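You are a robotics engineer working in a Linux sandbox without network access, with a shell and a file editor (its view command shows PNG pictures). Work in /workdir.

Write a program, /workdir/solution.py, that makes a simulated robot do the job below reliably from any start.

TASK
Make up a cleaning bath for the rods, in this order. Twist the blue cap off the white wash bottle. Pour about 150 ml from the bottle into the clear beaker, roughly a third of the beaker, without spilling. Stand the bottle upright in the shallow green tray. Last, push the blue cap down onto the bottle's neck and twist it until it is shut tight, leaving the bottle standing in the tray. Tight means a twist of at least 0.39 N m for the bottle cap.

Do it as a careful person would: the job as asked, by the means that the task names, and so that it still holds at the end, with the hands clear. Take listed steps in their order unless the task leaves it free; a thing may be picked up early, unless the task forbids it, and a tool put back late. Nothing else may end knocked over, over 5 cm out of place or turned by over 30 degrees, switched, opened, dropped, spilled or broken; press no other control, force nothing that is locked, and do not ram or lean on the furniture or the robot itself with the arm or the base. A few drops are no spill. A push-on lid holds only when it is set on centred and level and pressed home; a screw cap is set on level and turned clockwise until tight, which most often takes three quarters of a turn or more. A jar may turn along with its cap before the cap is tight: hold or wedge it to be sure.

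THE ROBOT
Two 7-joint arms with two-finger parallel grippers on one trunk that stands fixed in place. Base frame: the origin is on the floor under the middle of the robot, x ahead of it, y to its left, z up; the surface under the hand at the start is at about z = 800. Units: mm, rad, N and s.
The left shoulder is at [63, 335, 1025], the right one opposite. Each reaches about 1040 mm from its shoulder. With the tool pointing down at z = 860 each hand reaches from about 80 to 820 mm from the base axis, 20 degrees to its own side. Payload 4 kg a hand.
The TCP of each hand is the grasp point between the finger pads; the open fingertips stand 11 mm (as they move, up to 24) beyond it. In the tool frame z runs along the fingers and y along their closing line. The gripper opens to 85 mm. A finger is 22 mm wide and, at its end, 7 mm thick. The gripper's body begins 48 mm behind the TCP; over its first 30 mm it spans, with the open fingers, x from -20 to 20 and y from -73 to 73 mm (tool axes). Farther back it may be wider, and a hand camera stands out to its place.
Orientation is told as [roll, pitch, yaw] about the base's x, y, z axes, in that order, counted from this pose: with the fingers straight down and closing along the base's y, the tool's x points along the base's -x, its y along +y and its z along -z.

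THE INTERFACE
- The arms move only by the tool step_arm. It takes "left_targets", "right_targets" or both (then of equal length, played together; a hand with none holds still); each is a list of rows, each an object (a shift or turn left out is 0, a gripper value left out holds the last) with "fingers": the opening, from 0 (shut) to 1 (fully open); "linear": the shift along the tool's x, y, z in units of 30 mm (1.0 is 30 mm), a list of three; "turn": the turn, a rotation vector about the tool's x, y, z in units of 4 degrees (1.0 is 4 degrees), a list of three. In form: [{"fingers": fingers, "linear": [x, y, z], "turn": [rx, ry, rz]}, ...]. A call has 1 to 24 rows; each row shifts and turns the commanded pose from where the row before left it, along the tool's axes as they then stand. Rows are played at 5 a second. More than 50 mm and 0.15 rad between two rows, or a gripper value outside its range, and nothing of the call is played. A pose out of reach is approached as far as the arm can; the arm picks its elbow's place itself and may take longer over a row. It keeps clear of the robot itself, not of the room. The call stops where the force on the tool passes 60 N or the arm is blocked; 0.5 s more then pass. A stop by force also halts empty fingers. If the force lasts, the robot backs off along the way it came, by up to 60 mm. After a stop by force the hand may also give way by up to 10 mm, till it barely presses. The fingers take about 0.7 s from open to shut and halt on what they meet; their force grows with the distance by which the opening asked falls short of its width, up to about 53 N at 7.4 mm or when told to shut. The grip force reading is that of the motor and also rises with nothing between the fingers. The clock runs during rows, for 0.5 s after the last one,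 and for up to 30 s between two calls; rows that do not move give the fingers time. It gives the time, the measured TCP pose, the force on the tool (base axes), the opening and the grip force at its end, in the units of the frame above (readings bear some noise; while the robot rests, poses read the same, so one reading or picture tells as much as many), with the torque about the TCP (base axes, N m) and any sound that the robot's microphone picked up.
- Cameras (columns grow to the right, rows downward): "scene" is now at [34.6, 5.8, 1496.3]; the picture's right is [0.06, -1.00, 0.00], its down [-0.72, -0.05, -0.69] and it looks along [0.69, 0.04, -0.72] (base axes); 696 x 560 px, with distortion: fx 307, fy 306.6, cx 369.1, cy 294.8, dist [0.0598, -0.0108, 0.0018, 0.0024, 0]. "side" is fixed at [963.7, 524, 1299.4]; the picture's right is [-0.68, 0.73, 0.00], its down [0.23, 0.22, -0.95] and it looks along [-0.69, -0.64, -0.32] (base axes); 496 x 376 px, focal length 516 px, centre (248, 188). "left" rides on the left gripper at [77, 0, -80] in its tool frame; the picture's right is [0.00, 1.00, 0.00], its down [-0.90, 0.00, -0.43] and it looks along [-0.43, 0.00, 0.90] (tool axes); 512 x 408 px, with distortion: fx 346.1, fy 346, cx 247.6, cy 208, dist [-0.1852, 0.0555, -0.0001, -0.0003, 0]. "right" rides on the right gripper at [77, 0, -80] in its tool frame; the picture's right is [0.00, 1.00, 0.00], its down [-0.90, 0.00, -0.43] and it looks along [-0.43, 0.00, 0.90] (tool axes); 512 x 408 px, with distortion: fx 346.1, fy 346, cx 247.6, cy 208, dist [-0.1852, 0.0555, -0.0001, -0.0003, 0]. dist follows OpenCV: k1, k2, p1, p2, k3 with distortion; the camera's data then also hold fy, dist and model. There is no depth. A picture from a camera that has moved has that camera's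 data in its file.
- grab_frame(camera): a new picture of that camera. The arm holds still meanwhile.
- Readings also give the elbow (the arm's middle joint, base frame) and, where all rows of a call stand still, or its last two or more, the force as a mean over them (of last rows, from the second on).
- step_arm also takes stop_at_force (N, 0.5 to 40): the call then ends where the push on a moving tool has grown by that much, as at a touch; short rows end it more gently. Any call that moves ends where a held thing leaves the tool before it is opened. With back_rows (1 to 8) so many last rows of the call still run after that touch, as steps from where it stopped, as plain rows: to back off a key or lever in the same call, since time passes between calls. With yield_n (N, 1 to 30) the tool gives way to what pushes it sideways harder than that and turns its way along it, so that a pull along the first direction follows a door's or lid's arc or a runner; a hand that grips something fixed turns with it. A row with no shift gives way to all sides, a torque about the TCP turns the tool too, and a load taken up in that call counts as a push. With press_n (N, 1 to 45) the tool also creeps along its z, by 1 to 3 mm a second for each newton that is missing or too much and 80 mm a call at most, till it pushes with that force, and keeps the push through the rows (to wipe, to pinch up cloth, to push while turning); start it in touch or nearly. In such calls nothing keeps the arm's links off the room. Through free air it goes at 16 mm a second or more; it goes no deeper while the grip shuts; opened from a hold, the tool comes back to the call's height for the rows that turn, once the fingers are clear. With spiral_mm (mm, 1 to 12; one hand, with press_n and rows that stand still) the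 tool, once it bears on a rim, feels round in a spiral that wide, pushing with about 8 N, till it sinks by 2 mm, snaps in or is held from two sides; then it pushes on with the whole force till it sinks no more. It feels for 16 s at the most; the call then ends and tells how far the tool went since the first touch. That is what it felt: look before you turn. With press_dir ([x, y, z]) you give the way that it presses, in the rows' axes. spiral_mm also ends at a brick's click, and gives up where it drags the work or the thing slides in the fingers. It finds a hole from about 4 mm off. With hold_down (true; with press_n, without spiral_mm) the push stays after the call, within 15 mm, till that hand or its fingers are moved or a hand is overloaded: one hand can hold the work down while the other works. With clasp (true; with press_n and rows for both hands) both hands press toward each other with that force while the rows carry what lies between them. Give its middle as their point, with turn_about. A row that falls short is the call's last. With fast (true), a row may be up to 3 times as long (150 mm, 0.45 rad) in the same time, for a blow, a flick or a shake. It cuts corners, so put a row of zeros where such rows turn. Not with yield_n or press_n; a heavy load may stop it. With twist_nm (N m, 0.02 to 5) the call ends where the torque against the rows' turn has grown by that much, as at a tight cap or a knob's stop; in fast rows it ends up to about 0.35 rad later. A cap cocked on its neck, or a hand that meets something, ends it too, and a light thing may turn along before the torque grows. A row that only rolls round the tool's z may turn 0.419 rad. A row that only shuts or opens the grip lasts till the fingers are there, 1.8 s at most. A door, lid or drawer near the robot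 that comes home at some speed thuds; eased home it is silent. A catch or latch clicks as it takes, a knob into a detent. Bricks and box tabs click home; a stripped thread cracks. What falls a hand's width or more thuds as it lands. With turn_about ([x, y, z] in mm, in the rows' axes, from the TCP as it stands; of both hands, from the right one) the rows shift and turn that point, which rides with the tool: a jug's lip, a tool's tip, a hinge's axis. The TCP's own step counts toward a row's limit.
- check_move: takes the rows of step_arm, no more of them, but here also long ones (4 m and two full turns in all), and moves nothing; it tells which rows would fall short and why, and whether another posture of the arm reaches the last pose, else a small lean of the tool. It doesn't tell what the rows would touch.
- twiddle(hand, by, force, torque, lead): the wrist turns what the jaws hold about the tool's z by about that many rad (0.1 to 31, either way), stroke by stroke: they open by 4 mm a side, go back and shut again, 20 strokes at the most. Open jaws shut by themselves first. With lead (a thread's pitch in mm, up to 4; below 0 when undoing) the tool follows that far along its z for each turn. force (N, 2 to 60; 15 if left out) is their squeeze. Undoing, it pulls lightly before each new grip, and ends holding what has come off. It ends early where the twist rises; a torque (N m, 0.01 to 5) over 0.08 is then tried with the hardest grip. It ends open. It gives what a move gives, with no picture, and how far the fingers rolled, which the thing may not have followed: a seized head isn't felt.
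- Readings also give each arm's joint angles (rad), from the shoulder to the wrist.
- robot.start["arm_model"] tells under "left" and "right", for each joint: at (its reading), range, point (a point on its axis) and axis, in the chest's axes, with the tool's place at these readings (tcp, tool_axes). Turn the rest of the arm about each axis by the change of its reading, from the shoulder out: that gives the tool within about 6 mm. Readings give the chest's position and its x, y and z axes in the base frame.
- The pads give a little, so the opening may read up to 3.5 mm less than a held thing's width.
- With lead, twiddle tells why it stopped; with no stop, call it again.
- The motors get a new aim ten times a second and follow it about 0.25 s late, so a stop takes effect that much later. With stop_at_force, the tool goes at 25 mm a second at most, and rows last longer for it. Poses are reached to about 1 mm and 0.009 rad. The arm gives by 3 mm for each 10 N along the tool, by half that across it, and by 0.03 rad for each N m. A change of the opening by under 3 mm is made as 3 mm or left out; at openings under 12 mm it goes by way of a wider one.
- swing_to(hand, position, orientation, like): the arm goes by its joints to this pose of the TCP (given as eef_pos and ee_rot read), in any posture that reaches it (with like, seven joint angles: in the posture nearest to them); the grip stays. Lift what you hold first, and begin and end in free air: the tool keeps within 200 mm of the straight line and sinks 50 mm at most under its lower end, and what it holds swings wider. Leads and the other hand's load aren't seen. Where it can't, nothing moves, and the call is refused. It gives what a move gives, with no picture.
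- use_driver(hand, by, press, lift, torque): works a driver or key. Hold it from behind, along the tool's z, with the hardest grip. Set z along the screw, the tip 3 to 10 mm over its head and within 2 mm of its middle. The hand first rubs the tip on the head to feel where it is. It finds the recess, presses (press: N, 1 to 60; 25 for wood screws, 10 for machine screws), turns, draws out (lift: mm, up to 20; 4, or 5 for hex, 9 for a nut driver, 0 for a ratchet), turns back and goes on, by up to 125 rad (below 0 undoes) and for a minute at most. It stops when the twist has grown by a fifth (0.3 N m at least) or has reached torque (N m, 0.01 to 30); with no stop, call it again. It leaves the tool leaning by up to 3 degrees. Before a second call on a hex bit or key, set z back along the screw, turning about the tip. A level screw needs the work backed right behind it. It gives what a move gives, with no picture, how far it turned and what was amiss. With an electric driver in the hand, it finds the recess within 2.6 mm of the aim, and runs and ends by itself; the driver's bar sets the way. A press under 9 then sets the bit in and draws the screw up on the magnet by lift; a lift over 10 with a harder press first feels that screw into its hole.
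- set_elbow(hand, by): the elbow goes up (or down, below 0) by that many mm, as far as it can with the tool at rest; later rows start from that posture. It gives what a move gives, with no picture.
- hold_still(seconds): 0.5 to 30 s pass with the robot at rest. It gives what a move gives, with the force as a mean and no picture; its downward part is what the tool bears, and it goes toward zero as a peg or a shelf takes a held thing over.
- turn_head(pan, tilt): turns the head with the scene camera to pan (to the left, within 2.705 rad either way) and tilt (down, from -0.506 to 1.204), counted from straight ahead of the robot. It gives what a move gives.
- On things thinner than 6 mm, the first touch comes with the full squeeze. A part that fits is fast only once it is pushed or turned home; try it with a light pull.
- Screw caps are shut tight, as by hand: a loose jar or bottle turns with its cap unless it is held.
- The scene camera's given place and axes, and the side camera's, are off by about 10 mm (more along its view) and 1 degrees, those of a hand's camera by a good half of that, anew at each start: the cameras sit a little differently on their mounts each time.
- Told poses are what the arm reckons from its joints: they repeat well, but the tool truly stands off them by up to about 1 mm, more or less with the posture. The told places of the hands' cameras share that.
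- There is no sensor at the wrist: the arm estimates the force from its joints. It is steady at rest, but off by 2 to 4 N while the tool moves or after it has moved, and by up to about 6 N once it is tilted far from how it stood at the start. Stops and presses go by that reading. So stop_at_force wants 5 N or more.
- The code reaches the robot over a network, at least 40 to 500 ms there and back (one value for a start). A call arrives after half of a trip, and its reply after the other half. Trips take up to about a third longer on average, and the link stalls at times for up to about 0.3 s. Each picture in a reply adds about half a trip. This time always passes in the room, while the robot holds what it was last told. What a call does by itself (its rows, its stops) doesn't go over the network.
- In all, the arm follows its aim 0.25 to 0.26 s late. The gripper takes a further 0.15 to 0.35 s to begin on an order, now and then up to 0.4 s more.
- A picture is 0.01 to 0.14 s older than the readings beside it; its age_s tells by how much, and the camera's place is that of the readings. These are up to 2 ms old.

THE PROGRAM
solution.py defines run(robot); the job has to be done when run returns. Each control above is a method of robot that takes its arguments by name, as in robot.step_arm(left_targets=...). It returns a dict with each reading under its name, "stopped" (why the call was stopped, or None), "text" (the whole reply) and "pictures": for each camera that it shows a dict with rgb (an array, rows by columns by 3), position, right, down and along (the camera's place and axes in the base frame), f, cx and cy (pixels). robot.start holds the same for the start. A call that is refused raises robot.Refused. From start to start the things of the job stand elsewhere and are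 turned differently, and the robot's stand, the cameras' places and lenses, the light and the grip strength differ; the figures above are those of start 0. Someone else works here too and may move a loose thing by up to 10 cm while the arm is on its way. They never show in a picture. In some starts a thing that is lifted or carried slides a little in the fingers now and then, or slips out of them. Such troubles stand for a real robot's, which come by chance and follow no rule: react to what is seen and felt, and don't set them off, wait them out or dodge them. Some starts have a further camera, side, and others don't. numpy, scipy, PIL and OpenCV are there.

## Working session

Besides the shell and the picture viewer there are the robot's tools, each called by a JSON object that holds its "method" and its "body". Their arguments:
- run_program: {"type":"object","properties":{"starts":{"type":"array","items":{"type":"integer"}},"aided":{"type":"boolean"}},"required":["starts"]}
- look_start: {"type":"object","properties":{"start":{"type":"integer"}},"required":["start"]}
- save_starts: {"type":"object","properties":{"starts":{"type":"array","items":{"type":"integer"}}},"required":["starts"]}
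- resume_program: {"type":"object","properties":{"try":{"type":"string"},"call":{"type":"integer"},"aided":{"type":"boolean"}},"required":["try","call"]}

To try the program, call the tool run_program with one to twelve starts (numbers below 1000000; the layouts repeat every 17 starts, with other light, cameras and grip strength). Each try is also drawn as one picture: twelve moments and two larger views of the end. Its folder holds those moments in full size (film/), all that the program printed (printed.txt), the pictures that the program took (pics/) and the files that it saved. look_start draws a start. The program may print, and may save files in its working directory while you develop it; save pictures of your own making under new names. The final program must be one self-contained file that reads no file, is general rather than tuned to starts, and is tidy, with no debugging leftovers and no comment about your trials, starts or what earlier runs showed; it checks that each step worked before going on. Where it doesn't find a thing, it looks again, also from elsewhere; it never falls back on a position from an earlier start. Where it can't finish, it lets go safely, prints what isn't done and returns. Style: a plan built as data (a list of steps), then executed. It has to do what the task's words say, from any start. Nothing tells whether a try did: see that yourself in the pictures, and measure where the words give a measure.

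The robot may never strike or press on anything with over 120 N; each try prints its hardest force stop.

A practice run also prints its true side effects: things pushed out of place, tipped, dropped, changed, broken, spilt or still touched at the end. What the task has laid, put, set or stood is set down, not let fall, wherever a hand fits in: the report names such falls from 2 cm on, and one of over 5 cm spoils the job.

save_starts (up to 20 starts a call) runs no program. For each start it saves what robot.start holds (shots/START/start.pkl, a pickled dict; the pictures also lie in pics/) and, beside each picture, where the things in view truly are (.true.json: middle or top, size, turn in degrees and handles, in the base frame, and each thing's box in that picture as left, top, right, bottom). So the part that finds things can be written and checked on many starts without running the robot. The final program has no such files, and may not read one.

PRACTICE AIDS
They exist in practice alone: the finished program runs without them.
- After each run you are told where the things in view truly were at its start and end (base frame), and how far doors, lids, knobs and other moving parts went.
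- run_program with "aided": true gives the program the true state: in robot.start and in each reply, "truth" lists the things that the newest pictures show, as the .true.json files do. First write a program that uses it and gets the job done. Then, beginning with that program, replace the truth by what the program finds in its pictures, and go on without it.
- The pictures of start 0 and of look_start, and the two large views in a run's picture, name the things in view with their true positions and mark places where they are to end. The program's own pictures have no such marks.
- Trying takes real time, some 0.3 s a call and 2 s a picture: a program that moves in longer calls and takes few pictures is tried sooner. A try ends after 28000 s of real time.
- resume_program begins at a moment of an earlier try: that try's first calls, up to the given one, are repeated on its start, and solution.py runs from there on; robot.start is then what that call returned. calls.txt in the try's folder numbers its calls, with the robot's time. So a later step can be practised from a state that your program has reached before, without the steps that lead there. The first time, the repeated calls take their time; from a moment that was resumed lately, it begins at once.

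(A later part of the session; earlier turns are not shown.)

```bash
cd /workdir/dev; ls -la; cat build.sh; wc -l p[0-9]_*.py; cat p0_head.py p1_geom.py
```

```text
total 364
drwxr-xr-x 2 agent agent  4096 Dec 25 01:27 .
drwxr-xr-x 7 agent agent  4096 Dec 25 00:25 ..
-rwxr-xr-x 1 agent agent   209 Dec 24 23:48 build.sh
-rw-r--r-- 1 agent agent  1532 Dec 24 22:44 cam.py
-rw-r--r-- 1 agent agent  2999 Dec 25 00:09 devhook.py
-rw-r--r-- 1 agent agent  1106 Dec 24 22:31 e1.py
-rw-r--r-- 1 agent agent  1330 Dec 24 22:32 e2.py
-rw-r--r-- 1 agent agent   999 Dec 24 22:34 e3.py
-rw-r--r-- 1 agent agent  1375 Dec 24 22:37 e4.py
-rw-r--r-- 1 agent agent  1592 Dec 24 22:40 e5.py
-rw-r--r-- 1 agent agent  1928 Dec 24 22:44 e6.py
-rw-r--r-- 1 agent agent  2559 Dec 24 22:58 e7.py
-rw-r--r-- 1 agent agent  1088 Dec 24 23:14 e8.py
-rw-r--r-- 1 agent agent  3077 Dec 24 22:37 exp_base.py
-rw-r--r-- 1 agent agent  2506 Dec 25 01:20 fake.py
-rw-r--r-- 1 agent agent  2155 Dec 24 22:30 kin.py
-rw-r--r-- 1 agent agent   560 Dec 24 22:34 mont.py
-rw-r--r-- 1 agent agent  6631 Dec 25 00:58 mounts.pkl
-rw-r--r-- 1 agent agent  3538 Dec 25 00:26 off.py
-rw-r--r-- 1 agent agent  2881 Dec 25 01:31 p0_head.py
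-rw-r--r-- 1 agent agent  7122 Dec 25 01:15 p1_geom.py
-rw-r--r-- 1 agent agent  6191 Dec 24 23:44 p2_view.py
-rw-r--r-- 1 agent agent 10891 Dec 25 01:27 p3_find.bak2
-rw-r--r-- 1 agent agent 12414 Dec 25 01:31 p3_find.py
-rw-r--r-- 1 agent agent 11826 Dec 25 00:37 p4_plan.bak1
-rw-r--r-- 1 agent agent 13155 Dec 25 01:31 p4_plan.py
-rw-r--r-- 1 agent agent  4457 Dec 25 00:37 p5_hand.bak1
-rw-r--r-- 1 agent agent  4663 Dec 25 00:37 p5_hand.py
-rw-r--r-- 1 agent agent 16206 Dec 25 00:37 p6_job.bak1
-rw-r--r-- 1 agent agent 25500 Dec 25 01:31 p6_job.py
-rw-r--r-- 1 agent agent   651 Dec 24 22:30 t1.py
-rw-r--r-- 1 agent agent   934 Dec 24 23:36 t10.py
-rw-r--r-- 1 agent agent   399 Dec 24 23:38 t11.py
-rw-r--r-- 1 agent agent   410 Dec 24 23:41 t12.py
-rw-r--r-- 1 agent agent   742 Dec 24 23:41 t13.py
-rw-r--r-- 1 agent agent  2244 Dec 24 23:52 t14.py
-rw-r--r-- 1 agent agent   986 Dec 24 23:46 t15.py
-rw-r--r-- 1 agent agent   713 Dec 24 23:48 t16.py
-rw-r--r-- 1 agent agent   851 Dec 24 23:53 t17.py
-rw-r--r-- 1 agent agent   492 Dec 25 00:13 t18.py
-rw-r--r-- 1 agent agent  1929 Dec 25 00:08 t19.py
-rw-r--r-- 1 agent agent   702 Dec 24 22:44 t2.py
-rw-r--r-- 1 agent agent   355 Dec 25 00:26 t20.py
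-rw-r--r-- 1 agent agent   746 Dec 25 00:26 t21.py
-rw-r--r-- 1 agent agent   302 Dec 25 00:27 t22.py
-rw-r--r-- 1 agent agent  1048 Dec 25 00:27 t23.py
-rw-r--r-- 1 agent agent   761 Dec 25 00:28 t24.py
-rw-r--r-- 1 agent agent   877 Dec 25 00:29 t25.py
-rw-r--r-- 1 agent agent  2285 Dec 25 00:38 t26.py
-rw-r--r-- 1 agent agent   910 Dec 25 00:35 t27.py
-rw-r--r-- 1 agent agent  1493 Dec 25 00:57 t28.py
-rw-r--r-- 1 agent agent  1071 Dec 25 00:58 t29.py
-rw-r--r-- 1 agent agent   449 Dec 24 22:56 t3.py
-rw-r--r-- 1 agent agent  1098 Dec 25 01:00 t30.py
-rw-r--r-- 1 agent agent   407 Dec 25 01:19 t31.py
-rw-r--r-- 1 agent agent   608 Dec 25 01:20 t32.py
-rw-r--r-- 1 agent agent   578 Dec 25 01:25 t33.py
-rw-r--r-- 1 agent agent   713 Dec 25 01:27 t34.py
-rw-r--r-- 1 agent agent   820 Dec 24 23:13 t4.py
-rw-r--r-- 1 agent agent  2433 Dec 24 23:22 t5.py
-rw-r--r-- 1 agent agent  1217 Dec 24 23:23 t6.py
-rw-r--r-- 1 agent agent   803 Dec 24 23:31 t7.py
-rw-r--r-- 1 agent agent   626 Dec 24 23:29 t8.py
-rw-r--r-- 1 agent agent   930 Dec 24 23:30 t9.py
-rw-r--r-- 1 agent agent   995 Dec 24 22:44 u.py
-rw-r--r-- 1 agent agent  2244 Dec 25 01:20 x1.py
#!/bin/bash
cd /workdir/dev; cat p[0-9]_*.py "$@" > ../solution.py; python3 -m pyflakes ../solution.py 2>/dev/null; python3 -c "import ast;ast.parse(open('/workdir/solution.py').read())"; wc -l ../solution.py
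   66 p0_head.py
  164 p1_geom.py
  122 p2_view.py
  257 p3_find.py
  220 p4_plan.py
   97 p5_hand.py
  566 p6_job.py
 1492 total
"""Makes up the cleaning bath: cap off, 150 ml into the beaker, bottle into the tray, cap on tight.

One hand, the holder, takes the bottle from the side and pours by rolling its wrist. The other, the
capper, works the cap from above, lays it aside for the pour, and watches the level in the beaker.

Lengths are in mm and angles in rad, in the base frame unless said otherwise. A pose is (x, y, z,
yaw, dip, roll): the fingers point toward yaw and dip below level, and are rolled about themselves;
with no roll the hand's camera hangs beneath or behind them.
"""
import collections
import contextlib
import copy
import itertools
import math

import cv2
import numpy as np
from scipy import ndimage
from scipy.optimize import least_squares
from scipy.spatial.distance import cdist
from scipy.spatial.transform import Rotation

DEG = math.pi / 180
UP = np.array([0.0, 0.0, 1.0])
TOOL_DOWN = np.diag([-1.0, 1.0, -1.0])
SIDE = {"left": 1, "right": -1}
BENCH = 800.0
WORKPLACE = (560.0, 0.0), (350, 520)  # middle and half size of what the arms can work on
CELL, FLAT_H, CLUTTER_H = 10, 24, 160

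# The things of the job.
WANTED_ML, TIGHT_NM = 150.0, 0.6
BOTTLE_R, BOTTLE_H = 37.0, 188.0
BOTTLE_PROFILE = np.array([(0, 16.5), (14, 16.5), (16, 19), (20, 18.5), (52, 37), (188, 37)])  # from the mouth
MOUTH_R, NECK_R, COLLAR_DROP = 14.0, 16.5, 16.0
CAP_R, CAP_H, CAP_TOP, THREAD_PITCH = 19.0, 16.0, 191.0, 4.0
BEAKER_R, BEAKER_H, BORE_R, BEAKER_FLOOR = 39.0, 110.0, 36.0, 4.0
TRAY_SIZE, TRAY_H, TRAY_FLOOR = (138.0, 115.0), 16.0, 9.0

# How the hands take them.
GRIP_H, GRIP_PAST, GRIP_DIP, STAND_OFF = 95.0, 2.0, 25 * DEG, 75.0
CAP_SINK = 4.0  # how far the cap's top lies beyond the TCP
CAP_HOVER = 62.0  # from this height over the cap's seat the camera sees the mouth past the held cap
FINGERTIP = np.array([11.0, 0.0, 22.5])  # its corner in the tool frame, with the cap between the fingers
PINCH_H = 24.5  # the TCP's height for taking the cap off the bench
CARRY = 35.0  # how high the bottle is carried
IN_TRAY = 20.0  # how far the bottle may stand from the tray's middle
LEAST_TURN = 2.5  # a cap that binds sooner is not on its thread

# The hand in the tool frame: its camera, and balls (x, y, z, radius) that cover it, the fingers' first.
EYE, EYE_TILT = np.array([77.0, 0.0, -80.0]), 25.5 * DEG
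HAND = np.array([(0, side * y, z, r) for y, z, r in ((46, 3, 12), (48, -20, 14), (56, -50, 18), (52, -78, 20))
                 for side in (-1, 1)]
                + [(83, 0, -88, 19), (55, 0, -108, 18), (-46, 0, -100, 22), (0, 0, -80, 38), (0, 0, -120, 44),
                   (58, 28, -158, 23), (58, -28, -158, 23), (0, 0, -165, 48), (0, 0, -215, 48),
                   (0, 0, -262, 48), (0, 0, -309, 54)], float)


class Setback(Exception):
    """A step did not work out; it may be tried again."""


class NoWay(Setback):
    """No clear route was found for an arm."""


# ---------------------------------------------------------------- geometry

def unit(v):
    v = np.asarray(v, float)
    return v / np.sqrt(np.einsum("...i,...i", v, v) + 1e-18)[..., None]


def rot(vector):
    return Rotation.from_rotvec(np.asarray(vector, float)).as_matrix()


def rotvec(R):
    return Rotation.from_matrix(R).as_rotvec()


def heading(yaw):
    return np.stack([np.cos(yaw), np.sin(yaw), 0 * yaw], -1)


def gap(a, b):
    """Distance in the plane of the bench."""
    return np.linalg.norm(a[..., :2] - b[..., :2], axis=-1)


def shortfall(value, wanted):
    """0 where value is as large as wanted, 1 where it is 0."""
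    return np.maximum(1 - value / wanted, 0) ** 2


def pose_at(place, yaw, dip, roll=0.0):
    return np.stack(np.broadcast_arrays(*np.moveaxis(place, -1, 0), yaw, dip, roll), -1)


def frame(pose):
    """The tool's axes, as columns."""
    angles = np.reshape(pose[..., 3:], (-1, 3)) + [0, math.pi / 2, 0]
    return Rotation.from_euler("ZYZ", angles).as_matrix().reshape(*pose.shape[:-1], 3, 3)


def shifted(pose, by):
    return pose + np.concatenate([by, 0 * by], -1)


def backed(pose, distance):
    return shifted(pose, -distance * frame(pose)[..., 2])


def raised(pose, z):
    """The pose, brought up to z if it is lower."""
    return shifted(pose, UP * np.maximum(z - pose[..., 2], 0)[..., None])


def between(stops, step, turn):
    """The poses along straight lines through stops, at most step and turn apart, without the first."""
    poses = []
    for a, b in itertools.pairwise(stops):
        way = b - a
        count = math.ceil(max(np.linalg.norm(way[..., :3], axis=-1).max() / step,
                              np.abs(way[..., 3:]).sum(-1).max() / turn))
        poses += [a + way * (k + 1) / count for k in range(count)]
    return poses


def bottle_balls(foot):
    return np.array([(*foot + UP * h, r) for h, r in ((15, 40), (45, 40), (75, 40), (105, 40), (135, 40), (175, 25))])


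def grip_pose(foot, yaw):
    """The holder's pose round an upright bottle."""
    return pose_at(foot + UP * GRIP_H + GRIP_PAST * heading(yaw), yaw, GRIP_DIP)


def pinch_pose(foot, yaw, dip):
    """The capper's pose round a loose cap, with the lowest point of the fingertips just over its foot."""
    pose = pose_at(foot + 2 * UP, yaw, dip)
    corner = FINGERTIP * [round(math.cos(dip) * 1.9), 1, 1]
    return shifted(pose, -frame(pose) @ corner)


# The held bottle in the holder's tool frame: its axis, its mouth, and balls that cover it.
HELD_AXIS = np.array([-math.cos(GRIP_DIP), 0, -math.sin(GRIP_DIP)])
HELD_MOUTH = (BOTTLE_H - GRIP_H) * HELD_AXIS + GRIP_PAST * np.cross(HELD_AXIS, [0, 1, 0])
HELD = np.array([(*HELD_MOUTH - s * HELD_AXIS, r) for s, r in ((8, 17), (58, 37), (90, 37), (120, 37), (151, 37))]
                + [(*HELD_MOUTH - 180 * HELD_AXIS + rot(HELD_AXIS * k * math.pi / 4) @ [0, 30, 0], 9) for k in range(8)])


def pour_pose(beaker, yaw, sense, tilt, mouth=HELD_MOUTH):
    """The holder's pose that has the bottle tilted toward the beaker, its lip as low over it as is safe.

    sense is the way the wrist rolls, and mouth is where the bottle's mouth lies in the tool frame."""
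    tilt = max(tilt, 1e-3)
    roll = math.acos((math.cos(tilt) - HELD_AXIS[2] ** 2) / HELD_AXIS[0] ** 2)
    pose = pose_at(beaker, yaw, GRIP_DIP, sense * roll)
    axes = frame(pose)
    toward = unit(axes @ HELD_AXIS * [1, 1, 0])
    short = np.interp(tilt, [0, 55 * DEG], [100, 10])
    along = np.linspace(0, BOTTLE_H, 95)
    bulge = np.interp(along, *BOTTLE_PROFILE.T) - NECK_R
    behind = along * math.sin(tilt) - bulge * math.cos(tilt)
    below = along * math.cos(tilt) + bulge * math.sin(tilt)
    over_rim = BEAKER_H + 12 + below[short + behind < BEAKER_R + 10].max(initial=0)
    lip = UP * max(over_rim, CARRY + below.max()) - short * toward
    return shifted(pose, lip + NECK_R * (UP * math.sin(tilt) - toward * math.cos(tilt)) - axes @ mouth)


def look_pose(target, yaw, slope, distance):
    """The pose whose camera looks down at target by slope, with target clear of the fingers."""
    pose = pose_at(target, yaw, slope + EYE_TILT - 13 * DEG)
    sight = heading(yaw) * np.cos(slope)[..., None] - UP * np.sin(slope)[..., None]
    return shifted(pose, -sight * distance[..., None] - frame(pose) @ EYE)


class Arm:
    """Kinematics of one arm, for many postures at a time."""

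    def __init__(self, model, chest):
        self.at = np.array(model["at"])
        self.low, self.high = np.array(model["range"]).T
        self.points = np.array(model["point"]) + chest
        self.axes = unit(model["axis"])
        self.skews = np.cross(np.eye(3), self.axes[:, None])
        self.tcp = np.array(model["tcp"]) + chest
        self.tool = Rotation.from_matrix(np.array(model["tool_axes"]).T).as_matrix()

    def forward(self, q):
        """The TCPs, tool axes, joint places and joint axes of postures q."""
        R, shift = np.tile(np.eye(3), (len(q), 1, 1)), np.zeros((len(q), 3))
        points, axes = np.empty((2, len(q), 7, 3))
        for i, K in enumerate(self.skews):
            points[:, i], axes[:, i] = R @ self.points[i] + shift, R @ self.axes[i]
            angle = (q[:, i] - self.at[i])[:, None, None]
            R = R @ (np.eye(3) + np.sin(angle) * K + (1 - np.cos(angle)) * (K @ K))
            shift = points[:, i] - R @ self.points[i]
        return R @ self.tcp + shift, R @ self.tool, points, axes

    def inverse(self, poses, q, rounds):
        """Postures near q that reach the poses, and by how much each falls short."""
        wanted = frame(poses)
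        for left in range(rounds, -1, -1):
            tcp, tool, points, axes = self.forward(q)
            error = np.c_[(poses[:, :3] - tcp) / 300, rotvec(wanted @ tool.transpose(0, 2, 1))]
            if left == 0:
                return q, 300 * np.linalg.norm(error, axis=1)
            Jt = np.concatenate([np.cross(axes, tcp[:, None] - points) / 300, axes], 2)
            damped = Jt.transpose(0, 2, 1) @ Jt + 1e-3 * np.eye(6)
            step = (Jt @ np.linalg.solve(damped, error[..., None]))[..., 0]
            step /= np.maximum(1, 2 * np.abs(step).max(1, keepdims=True))
            q = np.clip(q + step, self.low, self.high)

    def strain(self, q):
        """What postures cost for being near a joint's end, a stretched elbow or a straight wrist."""
        spare = np.minimum(np.minimum(q - self.low, self.high - q).min(1), q[:, 3] - 0.3)
        return np.where(spare > 0.02, 3 * shortfall(spare, 0.4) + shortfall(np.abs(q[:, 5]), 0.3), np.inf)

    def balls(self, q, load=HELD[:0]):
        """Balls that cover the load, the hand and the arm in postures q."""
        tcp, tool, points, _ = self.forward(q)
        carried = np.r_[load, HAND]
        shares = np.array([0.2, 0.4, 0.6, 0.8, 1.0])[:, None]
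        links = [points[:, None, a] + shares * (points[:, None, b] - points[:, None, a]) for a, b in ((5, 3), (3, 1))]
        centres = np.concatenate([tcp[:, None] + carried[:, :3] @ tool.transpose(0, 2, 1), *links], 1)
        return np.dstack([centres, np.tile(np.r_[carried[:, 3], [52] * 10], (len(q), 1))])
```

```bash
cd /workdir/dev; cat p6_job.py
```

```text
# ---------------------------------------------------------------- the job

SURVEY = np.array([(427, 167, 1163, -66, 68, -75), (403, 158, 1119, -93, 45, -177),
                   (580, 286, 1114, -52, 53, -156), (456, 328, 1110, 190, 98, 0)]) * [1, 1, 1, DEG, DEG, DEG]
REST = np.array([420.0, 330.0, 1110.0])  # like the survey's poses, for the left hand
NEARBY = (150, 150)  # half size of the area searched for a thing that may have been moved


class Job:
    """What the robot knows and holds, and the steps of the job."""

    def __init__(self, robot):
        self.robot = robot
        self.hands = [Hand(robot, name) for name in SIDE]
        self.holder = self.capper = self.room = self.mouth = None
        self.mounts = {camera: np.zeros(6) for camera in (*SIDE, "scene")}
        self.done, self.surveys = set(), 0
        self.holding = self.opened = False
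        self.ml, self.tilt, self.turned = 0.0, 55.0, 0.0
        self.cap_bias = np.zeros(4)

    # Looking.

    def snap(self, camera):
        return View(camera, self.robot.grab_frame(camera=camera)["pictures"][camera]).correct(self.mounts[camera])

    def snap_past_arms(self, camera):
        return self.snap(camera).hide(np.concatenate([hand.balls() for hand in self.hands]))

    def find(self, thing, views, near=None):
        """Where the bottle, the beaker, the tray or the loose cap shows in views, or None."""
        area, level = (WORKPLACE, BENCH) if near is None else ((near, NEARBY), near[2])
        if thing == "tray":
            place, quality = find_tray(views, area)
        elif thing == "beaker":
            place, quality = find_standing(views, BEAKER, level, area, 5)
        elif thing == "bottle":
            place, quality = find_standing(views, UNCAPPED if self.opened else CAPPED, level, area, 7)
        else:
            place, _, quality = find_loose_cap(views, level, WORKPLACE)
        note("find", thing, place, quality)
        return place if quality > SHOWS else None

    def see(self, hand, model, guess, spread, what):
        """Where exactly the hand's camera sees a thing that should be at guess."""
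        place, quality = find_near(self.snap(hand.name), model, guess, spread)
        note("see", what, place, quality)
        if quality < SHOWS:
            raise Setback(f"the {what} does not show where it should")
        return place

    def survey(self):
        """Looks the bench over with all cameras, from other places each time."""
        self.robot.turn_head(pan=0.0, tilt=0.85)
        views, aside = [], self.surveys * np.array([-15, 20 * (-1) ** self.surveys, 15])
        self.surveys += 1
        for pose in shifted(SURVEY, np.tile(aside, (len(SURVEY), 1))):
            for hand in self.hands:
                hand.swing(pose * [1, hand.side, 1, hand.side, 1, hand.side])
            views += [self.snap_past_arms(hand.name) for hand in self.hands]
        views.append(self.snap_past_arms("scene"))
        self.mounts = calibrate(views)
        views = [view.correct(self.mounts[view.camera]) for view in views]
        places = {}
        for thing in ("bottle", "beaker", "tray"):
            places[thing] = self.find(thing, views)
            if places[thing] is None:
                raise Setback(f"the {thing} was not found")
            views = [view.hide(bottle_balls(places["bottle"])) for view in views]
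        self.room = Room(clutter_heights(views), **places)

    def steer(self, plan):
        """Takes the capper along the route that plan makes, if need be by way of its own side. Returns the route."""
        try:
            route = plan(Routes(self.capper, self.room))
        except NoWay:
            note("by way of rest")
            self.park_capper()
            route = plan(Routes(self.capper, self.room))
        note("steer", route.pose[0], route.cost)
        self.capper.go(route.legs["reach"][0])
        return route

    def park_capper(self):
        route = plan_above(Routes(self.capper, self.room), [REST * [1, self.capper.side, 1]], [0], self.holder.balls())
        self.capper.go(route.legs["reach"][0])

    def watch(self, foot, swept=HELD[:0], views=FROM_ABOVE, shunned=()):
        """Brings the capper's camera to look at what stands at foot, out of the way of the balls swept."""
        present = self.holder.balls()

        def plan(routes):
            looks = plan_looks(routes, foot, views, present)
            looks.cost += hindrance(looks, foot, np.r_[present, swept], swept if views is FROM_ASIDE else present)
            for yaw in shunned:
                looks.cost += 4 * (np.cos(looks.pose[:, 3] - yaw) > 0.9)
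            return looks.best(1)

        self.steer(plan)

    def locate(self, thing, *args):
        """Finds a thing again, if need be from several sides, and tells whether it has been moved.

        A new place counts only once a second look has borne it out."""
        room, views, shunned = self.room, [], []
        old = last = getattr(room, thing)
        for _ in range(5):
            self.watch(last, *args, shunned=shunned)
            shunned.append(self.capper.pose[3])
            views = views[:-1] + [self.snap_past_arms(camera) for camera in (self.capper.name, "scene")]
            if thing != "bottle":
                views = [view.hide(bottle_balls(room.bottle + self.lift() * UP)) for view in views]
            place = self.find(thing, views, old)
            if place is not None and gap(place, last) < 10:
                setattr(room, thing, place if thing == "tray" else room.beneath(place))
                return gap(place, old) > 10
            last = last if place is None else place
        raise Setback(f"the {thing} was not found again")

    def confirm(self, thing, *args):
        if self.locate(thing, *args):
            raise Setback(f"the {thing} has been moved")

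    # The bottle.

    def plan(self, holder, capper):
        """The holder's best route through all that is left to do with the bottle."""
        room, routes, waiting = self.room, Routes(holder, self.room), capper.balls()
        tops = [room.tray + CAP_TOP * UP] + ([] if room.cap is None else [room.cap + PINCH_H * UP])
        reaches, capping = over_cap(capper, np.array(tops))
        if not self.holding:
            routes = plan_take(routes, waiting)
        if Job.uncap not in self.done and over_cap(capper, room.bottle[None] + CAP_TOP * UP)[0][0] > 0.3:
            spots = room.free_spots(BOTTLE_R)
            routes = plan_shift(routes, spots[over_cap(capper, spots + CAP_TOP * UP)[0] < 0.05][:12:2], waiting)
        if Job.pour not in self.done:
            routes = plan_pour(routes, plan_looks(Routes(capper, room), room.beaker, FROM_ASIDE, HELD[:0]))
        routes = plan_tray(routes, capping[0], capping[1:].reshape(-1, 4))
        routes.cost += reaches[0] + ("shift" in routes.legs)
        note("plan", holder.name, routes.cost, {k: (v[0, -1, :4] / [1, 1, 1, DEG]).round().astype(int).tolist() for k, v in routes.legs.items() if k in ("grip", "shift", "to beaker", "to tray")})
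        return routes

    def share_out(self):
        """Decides which hand holds the bottle and which works the cap."""
        options = []
        for holder, capper in (self.hands, self.hands[::-1]):
            with contextlib.suppress(NoWay):
                options.append((self.plan(holder, capper).cost[0], holder.name, holder, capper))
        if not options:
            self.done.discard(Job.survey)
            raise Setback("neither hand has a clear way to do the job")
        *_, self.holder, self.capper = min(options)

    def lift(self):
        """How far the bottle is off what lies beneath it."""
        return self.holder.pose[2] - GRIP_H - self.room.bottle[2] if self.holding else 0.0

    def take_bottle(self):
        """Makes sure that the holder has the bottle, looking again at each stage of the way."""
        holder, room = self.holder, self.room
        if self.holding:
            return
        route = self.plan(holder, self.capper)
        holder.swing(route.legs["swing"][0, 0], route.swept[0])
        self.confirm("bottle", route.balls(until="grip"))
        holder.go(route.legs["reach"][0])
        self.confirm("bottle", route.balls(after="reach", until="grip"))
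        for distance in (STAND_OFF / 2, 0):
            room.bottle = self.see(holder, CLOSE_BODY, room.bottle, 4, "bottle")
            aligned = backed(grip_pose(room.bottle, holder.pose[3]), distance)
            holder.go([backed(aligned, STAND_OFF / 2), aligned], 12)
        self.close_on_bottle()

    def close_on_bottle(self):
        self.holder.fingers(0)
        if not self.holder.holds(BOTTLE_R):
            raise Setback("the fingers did not close on the bottle")
        self.holding = True

    def bear(self, stops, step=15, turn=0.07):
        """Moves the held bottle, and notices if it is lost on the way."""
        holder = self.holder
        stopped = holder.move(stops, step, turn)
        self.room.bottle = self.room.beneath(holder.pose[:3] - GRIP_PAST * heading(holder.pose[3]))
        if not holder.holds(BOTTLE_R):
            self.holding = False
            raise Setback("the bottle slipped out of the fingers")
        if stopped:
            raise Setback(f"the arm with the bottle was stopped: {stopped}")

    def bear_along(self, route, leg):
        self.bear([*route.legs[leg + " up"][0], *route.legs[leg][0]])

    def bring(self, thing):
        """Carries the bottle to the beaker or the tray, with the other hand's camera on it. Returns the route."""
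        self.take_bottle()
        route = self.plan(self.holder, self.capper)
        self.confirm(thing, route.balls(HELD, until="to " + thing))
        self.bear_along(route, "to " + thing)
        return route

    def stand_bottle(self):
        """Sets the bottle down, lets it come upright, and takes it again."""
        holder, room = self.holder, self.room
        self.bear([shifted(holder.pose, UP * (20 - self.lift()))])
        if not holder.lower(36):
            raise Setback("the bottle did not come to stand")
        holder.fingers(1)
        self.holding = False
        room.bottle = self.see(holder, CLOSE_BODY, room.bottle, 4, "bottle")
        holder.go([grip_pose(room.bottle, holder.pose[3])], 8)
        self.close_on_bottle()

    def stand_aside(self, spots):
        """Stands the held bottle on one of spots."""
        self.park_capper()
        self.done.discard(Job.stand_in_tray)
        self.bear_along(plan_shift(Routes(self.holder, self.room), spots[:24:3], self.capper.balls()), "shift")
        self.stand_bottle()

    def back_off(self):
        """Opens the holder's fingers and takes them away from the bottle."""
        holder = self.holder
        self.holding = False
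        holder.fingers(1)
        if holder.pose[2] < SWING_Z - 5:
            ahead = (self.room.bottle - holder.pose[:3]) @ heading(holder.pose[3])
            away = backed(holder.pose, np.clip(STAND_OFF - ahead, 0, STAND_OFF))
            self.watch(self.room.bottle, holder.sweep([away, raised(away, SWING_Z)]))
            holder.go([away], 12)
            holder.go([raised(away, SWING_Z)], 25)

    def fetch(self):
        """Takes the bottle and, if the capper can't reach its cap, stands it on a free spot nearer by."""
        self.take_bottle()
        route = self.plan(self.holder, self.capper)
        if "shift" in route.legs:
            self.watch(self.room.bottle, route.balls(HELD, until="stand"))
            self.bear_along(route, "shift")
        if self.lift() > 10:
            self.stand_bottle()

    def stand_in_tray(self):
        self.bring("tray")
        self.confirm("tray")
        self.stand_bottle()
        self.confirm("tray")

    # The cap on the bottle.

    def hover(self, places, turns=(0, -0.5, 0.5)):
        """Brings the capper's fingers over one of places, with room for its wrist to turn there."""
        self.steer(lambda routes: plan_above(routes, places, turns, self.holder.balls()[13:]))

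    def cap_seat(self):
        return self.room.bottle + CAP_TOP * UP

    def rise(self):
        """Takes the capper straight up from the bottle."""
        upright = pose_at(self.capper.pose[:3], self.capper.pose[3], math.pi / 2)
        self.capper.go([raised(upright, self.cap_seat()[2] + CAP_HOVER)], 12)

    def straddle_cap(self, top):
        """Brings the open fingers down round the cap on the bottle."""
        capper = self.capper
        capper.fingers(0.7)
        self.hover([top])
        for height in (25, CAP_SINK):
            top = self.see(capper, CAP, top, 4, "cap")
            capper.settle(pose_at(top + height * UP, capper.pose[3], math.pi / 2))

    def see_cap_and_mouth(self):
        """From over the open bottle: its mouth, and the held cap's top in the tool frame with its lean."""
        capper = self.capper
        for turn in (0, 0.4, -0.8):
            capper.go([capper.pose + [0, 0, 0, turn, 0, 0]])
            view = self.snap(capper.name)
            mouth, mouth_shows = find_near(view, MOUTH, self.room.bottle + BOTTLE_H * UP, 4)
            cap, cap_shows = find_held_cap(view, capper.tcp, capper.axes)
            note("cap and mouth", mouth, mouth_shows, cap, cap_shows)
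            if min(mouth_shows, cap_shows) > SHOWS:
                return mouth, cap
        raise Setback("the cap does not show over the bottle's open mouth")

    def unscrew(self):
        """Undoes the cap that the fingers are round, and lifts it off."""
        if not any("come off" in self.capper.twiddle(by=-12.0, force=50, lead=-THREAD_PITCH)[0] for _ in range(2)):
            raise Setback("the cap did not come off")
        self.opened, self.room.cap = True, None
        self.done.discard(Job.seat_cap)
        self.rise()

    def uncap(self):
        capper = self.capper
        if not self.opened:
            self.fetch()
            self.straddle_cap(self.cap_seat())
            self.unscrew()
        if capper.holds(CAP_R):
            mouth, cap = self.see_cap_and_mouth()
            # The cap hangs level and right over the mouth: what the camera makes of it otherwise is the camera's error.
            self.cap_bias = cap - [(mouth - capper.tcp) @ capper.axes[:, 0], cap[1], CAP_SINK, 0]

    def seat_cap(self):
        """Sets the cap level on the neck, pushes it down, and starts it on its thread with half a turn."""
        capper = self.capper
        self.take_bottle()
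        try:
            self.take_cap()
        except NoWay:
            self.make_room()
            raise
        self.hover([self.cap_seat()], (0, -math.pi - 0.5, 0.5))
        mouth, cap = self.see_cap_and_mouth()
        *top, lean = cap - self.cap_bias

        def on_rim():
            note("height", (capper.tcp + capper.axes @ top - mouth)[2])
            return (capper.tcp + capper.axes @ top - mouth)[2] > CAP_H - 5

        pose = pose_at(mouth + (CAP_H + 10) * UP, capper.pose[3], math.pi / 2 + lean)
        capper.settle(shifted(pose, -frame(pose) @ top))
        if not capper.lower(CAP_H + 12) or not capper.holds(CAP_R):
            raise Setback("the cap did not meet the neck")
        capper.press([{}] * 5, **({"spiral_mm": 5} if on_rim() else {}))
        if on_rim():
            raise Setback("the cap rests on the rim of the neck")
        yaw = capper.pose[3]
        stopped = capper.press([{"turn": [0, 0, 3]}] * 15, twist_nm=TIGHT_NM, turn_about=top)
        self.opened, self.mouth, self.turned = False, mouth, yaw - capper.pose[3]
        note("turned", np.array(top), lean, stopped, self.turned, on_rim())
        capper.fingers(0.7)
        self.rise()

    def tighten(self):
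        """Turns the cap on to the torque. One that binds early sits askew, and is taken off to be set anew."""
        capper, top = self.capper, self.mouth + (CAP_TOP - BOTTLE_H) * UP
        self.take_bottle()
        self.straddle_cap(top + UP)
        stopped, turned = capper.twiddle(by=10.0, force=30, torque=TIGHT_NM, lead=THREAD_PITCH)
        self.turned += turned
        note("twiddled", stopped, self.turned)
        if "rose to the torque" not in stopped or self.turned < LEAST_TURN:
            self.unscrew()
            raise Setback("the cap did not run home on its thread")
        capper.fingers(0.7)
        self.rise()
        self.see(capper, CAP, top, 4, "cap")

    # The loose cap.

    def lay_cap(self, swept):
        """Lays the held cap on a free spot near the bottle and the tray, clear of the balls swept."""
        capper, room = self.capper, self.room
        spots = room.free_spots(CAP_R)
        spots = spots[gap(spots, room.bottle) > 125] + PINCH_H * UP
        cost, balls = over_cap(capper, spots)
        cost += 4 * shortfall((clearance(balls[..., :3], swept) - balls[..., 3]).min(1), 50)
        self.hover(spots[np.argsort(cost + (gap(spots, capper.pose) + gap(spots, room.tray)) / 250)[:12:2]], [0])
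        capper.go([shifted(capper.pose, (15 - CAP_HOVER) * UP)], 15)
        if not capper.lower(25) or not capper.holds(CAP_R):
            raise Setback("the cap did not come to lie on the bench")
        capper.fingers(0.7)
        room.cap = room.beneath(capper.tcp)
        capper.go([shifted(capper.pose, CAP_HOVER * UP)], 15)

    def put_cap_aside(self):
        """Gets the cap out of the way, unless it has come to lie so."""
        room = self.room
        if room.cap is None or gap(room.cap, room.tray) < 110 or Job.pour in self.done:
            self.take_cap()
            self.lay_cap(self.plan(self.holder, self.capper).balls(after="to tray"))

    def take_cap(self):
        """Makes sure that the capper has the cap, and first turns it top up if it lies otherwise."""
        capper, room, turned_along = self.capper, self.room, None
        for _ in range(5):
            if capper.holds(CAP_R):
                room.cap = None
                return
            capper.fingers(0.7)
            self.locate("cap")
            self.hover([room.cap + PINCH_H * UP], [0])
            view = self.snap(capper.name)
            foot, axis, quality = find_loose_cap([view], room.cap[2], (room.cap, (12, 12)))
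            hollow = match([view], HOLLOW, foot[None], UP, 2)[0] > 0.5
            note("loose cap", foot, axis, quality, hollow)
            if quality < SHOWS:
                raise Setback("the cap does not show where it should")
            if axis is not None:
                yaws = axis + math.pi * np.arange(-3, 4)
                turned_along = self.turn_over(foot, yaws if turned_along is None else yaws[np.cos(yaws - turned_along) > 0], 70 * DEG)
            elif hollow:
                turned_along = self.turn_over(foot, capper.side * YAWS, 50 * DEG)
            else:
                capper.go([pinch_pose(foot + 18 * UP, capper.pose[3], math.pi / 2)], 15)
                capper.lower(18)
                self.close_on_cap()
        raise Setback("the cap could not be turned top up")

    def close_on_cap(self):
        self.capper.fingers(0)
        if not self.capper.holds(CAP_R):
            raise Setback("the fingers did not close on the cap")

    def turn_over(self, foot, yaws, dip):
        """Gives the loose cap a quarter turn. Returns the yaw along which it was turned."""
        capper = self.capper
        legs = self.steer(lambda routes: plan_turn_over(routes, foot, yaws, dip, self.holder.balls())).legs
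        capper.go(legs["grip"][0], 10)
        self.close_on_cap()
        capper.go(legs["turn"][0], 10, 0.08)
        capper.lower(30)
        capper.fingers(0.7)
        capper.go(legs["away"][0], 15)
        return capper.pose[3]

    def seek_cap(self):
        """Looks for the cap after it has left the fingers: on the bottle's neck, else on the bench."""
        capper, room, lost_at = self.capper, self.room, self.capper.tcp
        capper.fingers(0.7)
        self.hover([self.cap_seat()])
        top, quality = find_near(self.snap(capper.name), CAP, self.cap_seat() + 2 * UP, 4)
        note("on the neck", quality)
        if quality > 0.55:
            self.straddle_cap(top)
            self.unscrew()
        else:
            room.cap = room.beneath(lost_at)
            self.locate("cap")

    def make_room(self):
        """Takes the bottle and the holder well away from the loose cap, which is then to be laid in a better place."""
        holder, spots = self.holder, self.room.free_spots(BOTTLE_R)
        self.stand_aside(spots[gap(spots, self.room.cap) > 220])
        self.back_off()
        self.park_capper()
        holder.swing(pose_at(REST * [1, holder.side, 1], holder.side * math.pi / 2, math.pi / 2))
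        self.done.discard(Job.put_cap_aside)

    # The pour.

    def pour(self):
        """Tilts the bottle by ever smaller steps, till the level in the beaker is right."""
        holder, room, camera = self.holder, self.room, self.capper.name
        route = self.bring("beaker")
        self.confirm("beaker", route.balls(HELD, after="to beaker", until="pour"), FROM_ASIDE)
        place, yaw, sense = room.beaker, holder.pose[3], np.sign(route.legs["pour"][0, 0, 5])
        before = self.snap(camera)
        beaker, shows = find_near(before, BEAKER, place, 4)
        note("beaker", beaker, shows)
        if shows < 0.3:
            raise Setback("the beaker does not show well enough to read its level")

        def tip(*tilts):
            self.bear([pour_pose(place, yaw, sense, tilt * DEG) for tilt in tilts], 10, 0.06)

        self.tilt -= 5
        tip(0, 20, 40, 50)
        try:
            while self.ml < WANTED_ML - 5:
                self.tilt += np.clip((WANTED_ML - self.ml) / 35, 0.3, 3.0)
                if self.tilt > 104:
                    raise Setback("the bottle gave too little")
                tip(self.tilt)
                self.robot.hold_still(seconds=1.5)
                view = self.snap(camera)
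                still = match([view], BEAKER, beaker[None], UP, 0)[0]
                if still < 0.4 * shows:
                    raise Setback("the beaker is not where it was")
                level, quality = liquid_level(view, before, beaker)
                if quality > 0.3:
                    self.ml = math.pi * BORE_R ** 2 * (level - BEAKER_FLOOR) / 1000
                note("pour", self.tilt, level, quality, self.ml, still)
        finally:
            if self.holding:
                tip(55, 40, 20, 0)
        level, quality = liquid_level(self.snap(camera), before, beaker)
        note("poured", level, quality, math.pi * BORE_R ** 2 * (level - BEAKER_FLOOR) / 1000)

    # The end, and setbacks.

    def finish(self):
        self.back_off()
        self.locate("bottle")
        self.locate("tray")
        note("end", self.room.bottle, self.room.tray)
        if gap(self.room.bottle, self.room.tray) > IN_TRAY:
            self.done.discard(Job.stand_in_tray)
            raise Setback("the bottle no longer stands in the tray")

    def recover(self):
        """After a setback: frees the hands, and finds again what they have lost."""
        capper, room = self.capper, self.room
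        if not self.holder:
            return
        if gap(capper.pose, room.bottle) < BOTTLE_R:
            if not self.opened:
                capper.fingers(0.7)
            self.rise()
        if room.cap is not None:
            capper.fingers(0.7)
        capper.go([raised(capper.pose, BENCH + PINCH_H + CAP_HOVER)], 15)
        if not self.holding:
            self.back_off()
            self.locate("bottle")
        if self.opened and room.cap is None and not capper.holds(CAP_R):
            self.seek_cap()

    def put_cap_down(self):
        if self.opened and self.capper.holds(CAP_R):
            self.lay_cap(self.holder.balls())

    def put_bottle_down(self):
        if self.lift() > 10:
            self.stand_aside(self.room.free_spots(BOTTLE_R))
        self.back_off()


PLAN = [
    ("look the bench over", Job.survey),
    ("share out the work between the hands", Job.share_out),
    ("twist the cap off the bottle", Job.uncap),
    ("lay the cap aside", Job.put_cap_aside),
    ("pour 150 ml into the beaker", Job.pour),
    ("stand the bottle in the tray", Job.stand_in_tray),
    ("push the cap onto the neck", Job.seat_cap),
    ("twist the cap tight", Job.tighten),
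    ("take the hands clear", Job.finish),
]
LETTING_GO = [
    ("put the cap down", Job.put_cap_down),
    ("put the bottle down", Job.put_bottle_down),
]
TRIES = 6


def attempt(job, name, *steps):
    """Runs steps, and tells whether they worked."""
    try:
        for step in steps:
            step(job)
    except (Setback, job.robot.Refused) as setback:
        print(f"Setback in '{name}': {setback}")
        return False
    return True


def run(robot):
    """Takes the first step of the plan that is not done, till none is left; a setback may undo earlier steps."""
    job, setbacks, worked = Job(robot), collections.Counter(), True
    while undone := [(name, step) for name, step in PLAN if step not in job.done]:
        name, step = undone[0]
        if setbacks[name] == TRIES:
            for release in LETTING_GO if job.holder else []:
                attempt(job, *release)
            print("Not done:", "; ".join(name for name, _ in undone))
            return
        worked = attempt(job, name, step) if worked else attempt(job, name, Job.recover, step)
        if worked:
            job.done.add(step)
        else:
            setbacks[name] += 1
    print(f"Done, with about {job.ml:.0f} ml in the beaker.")
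```

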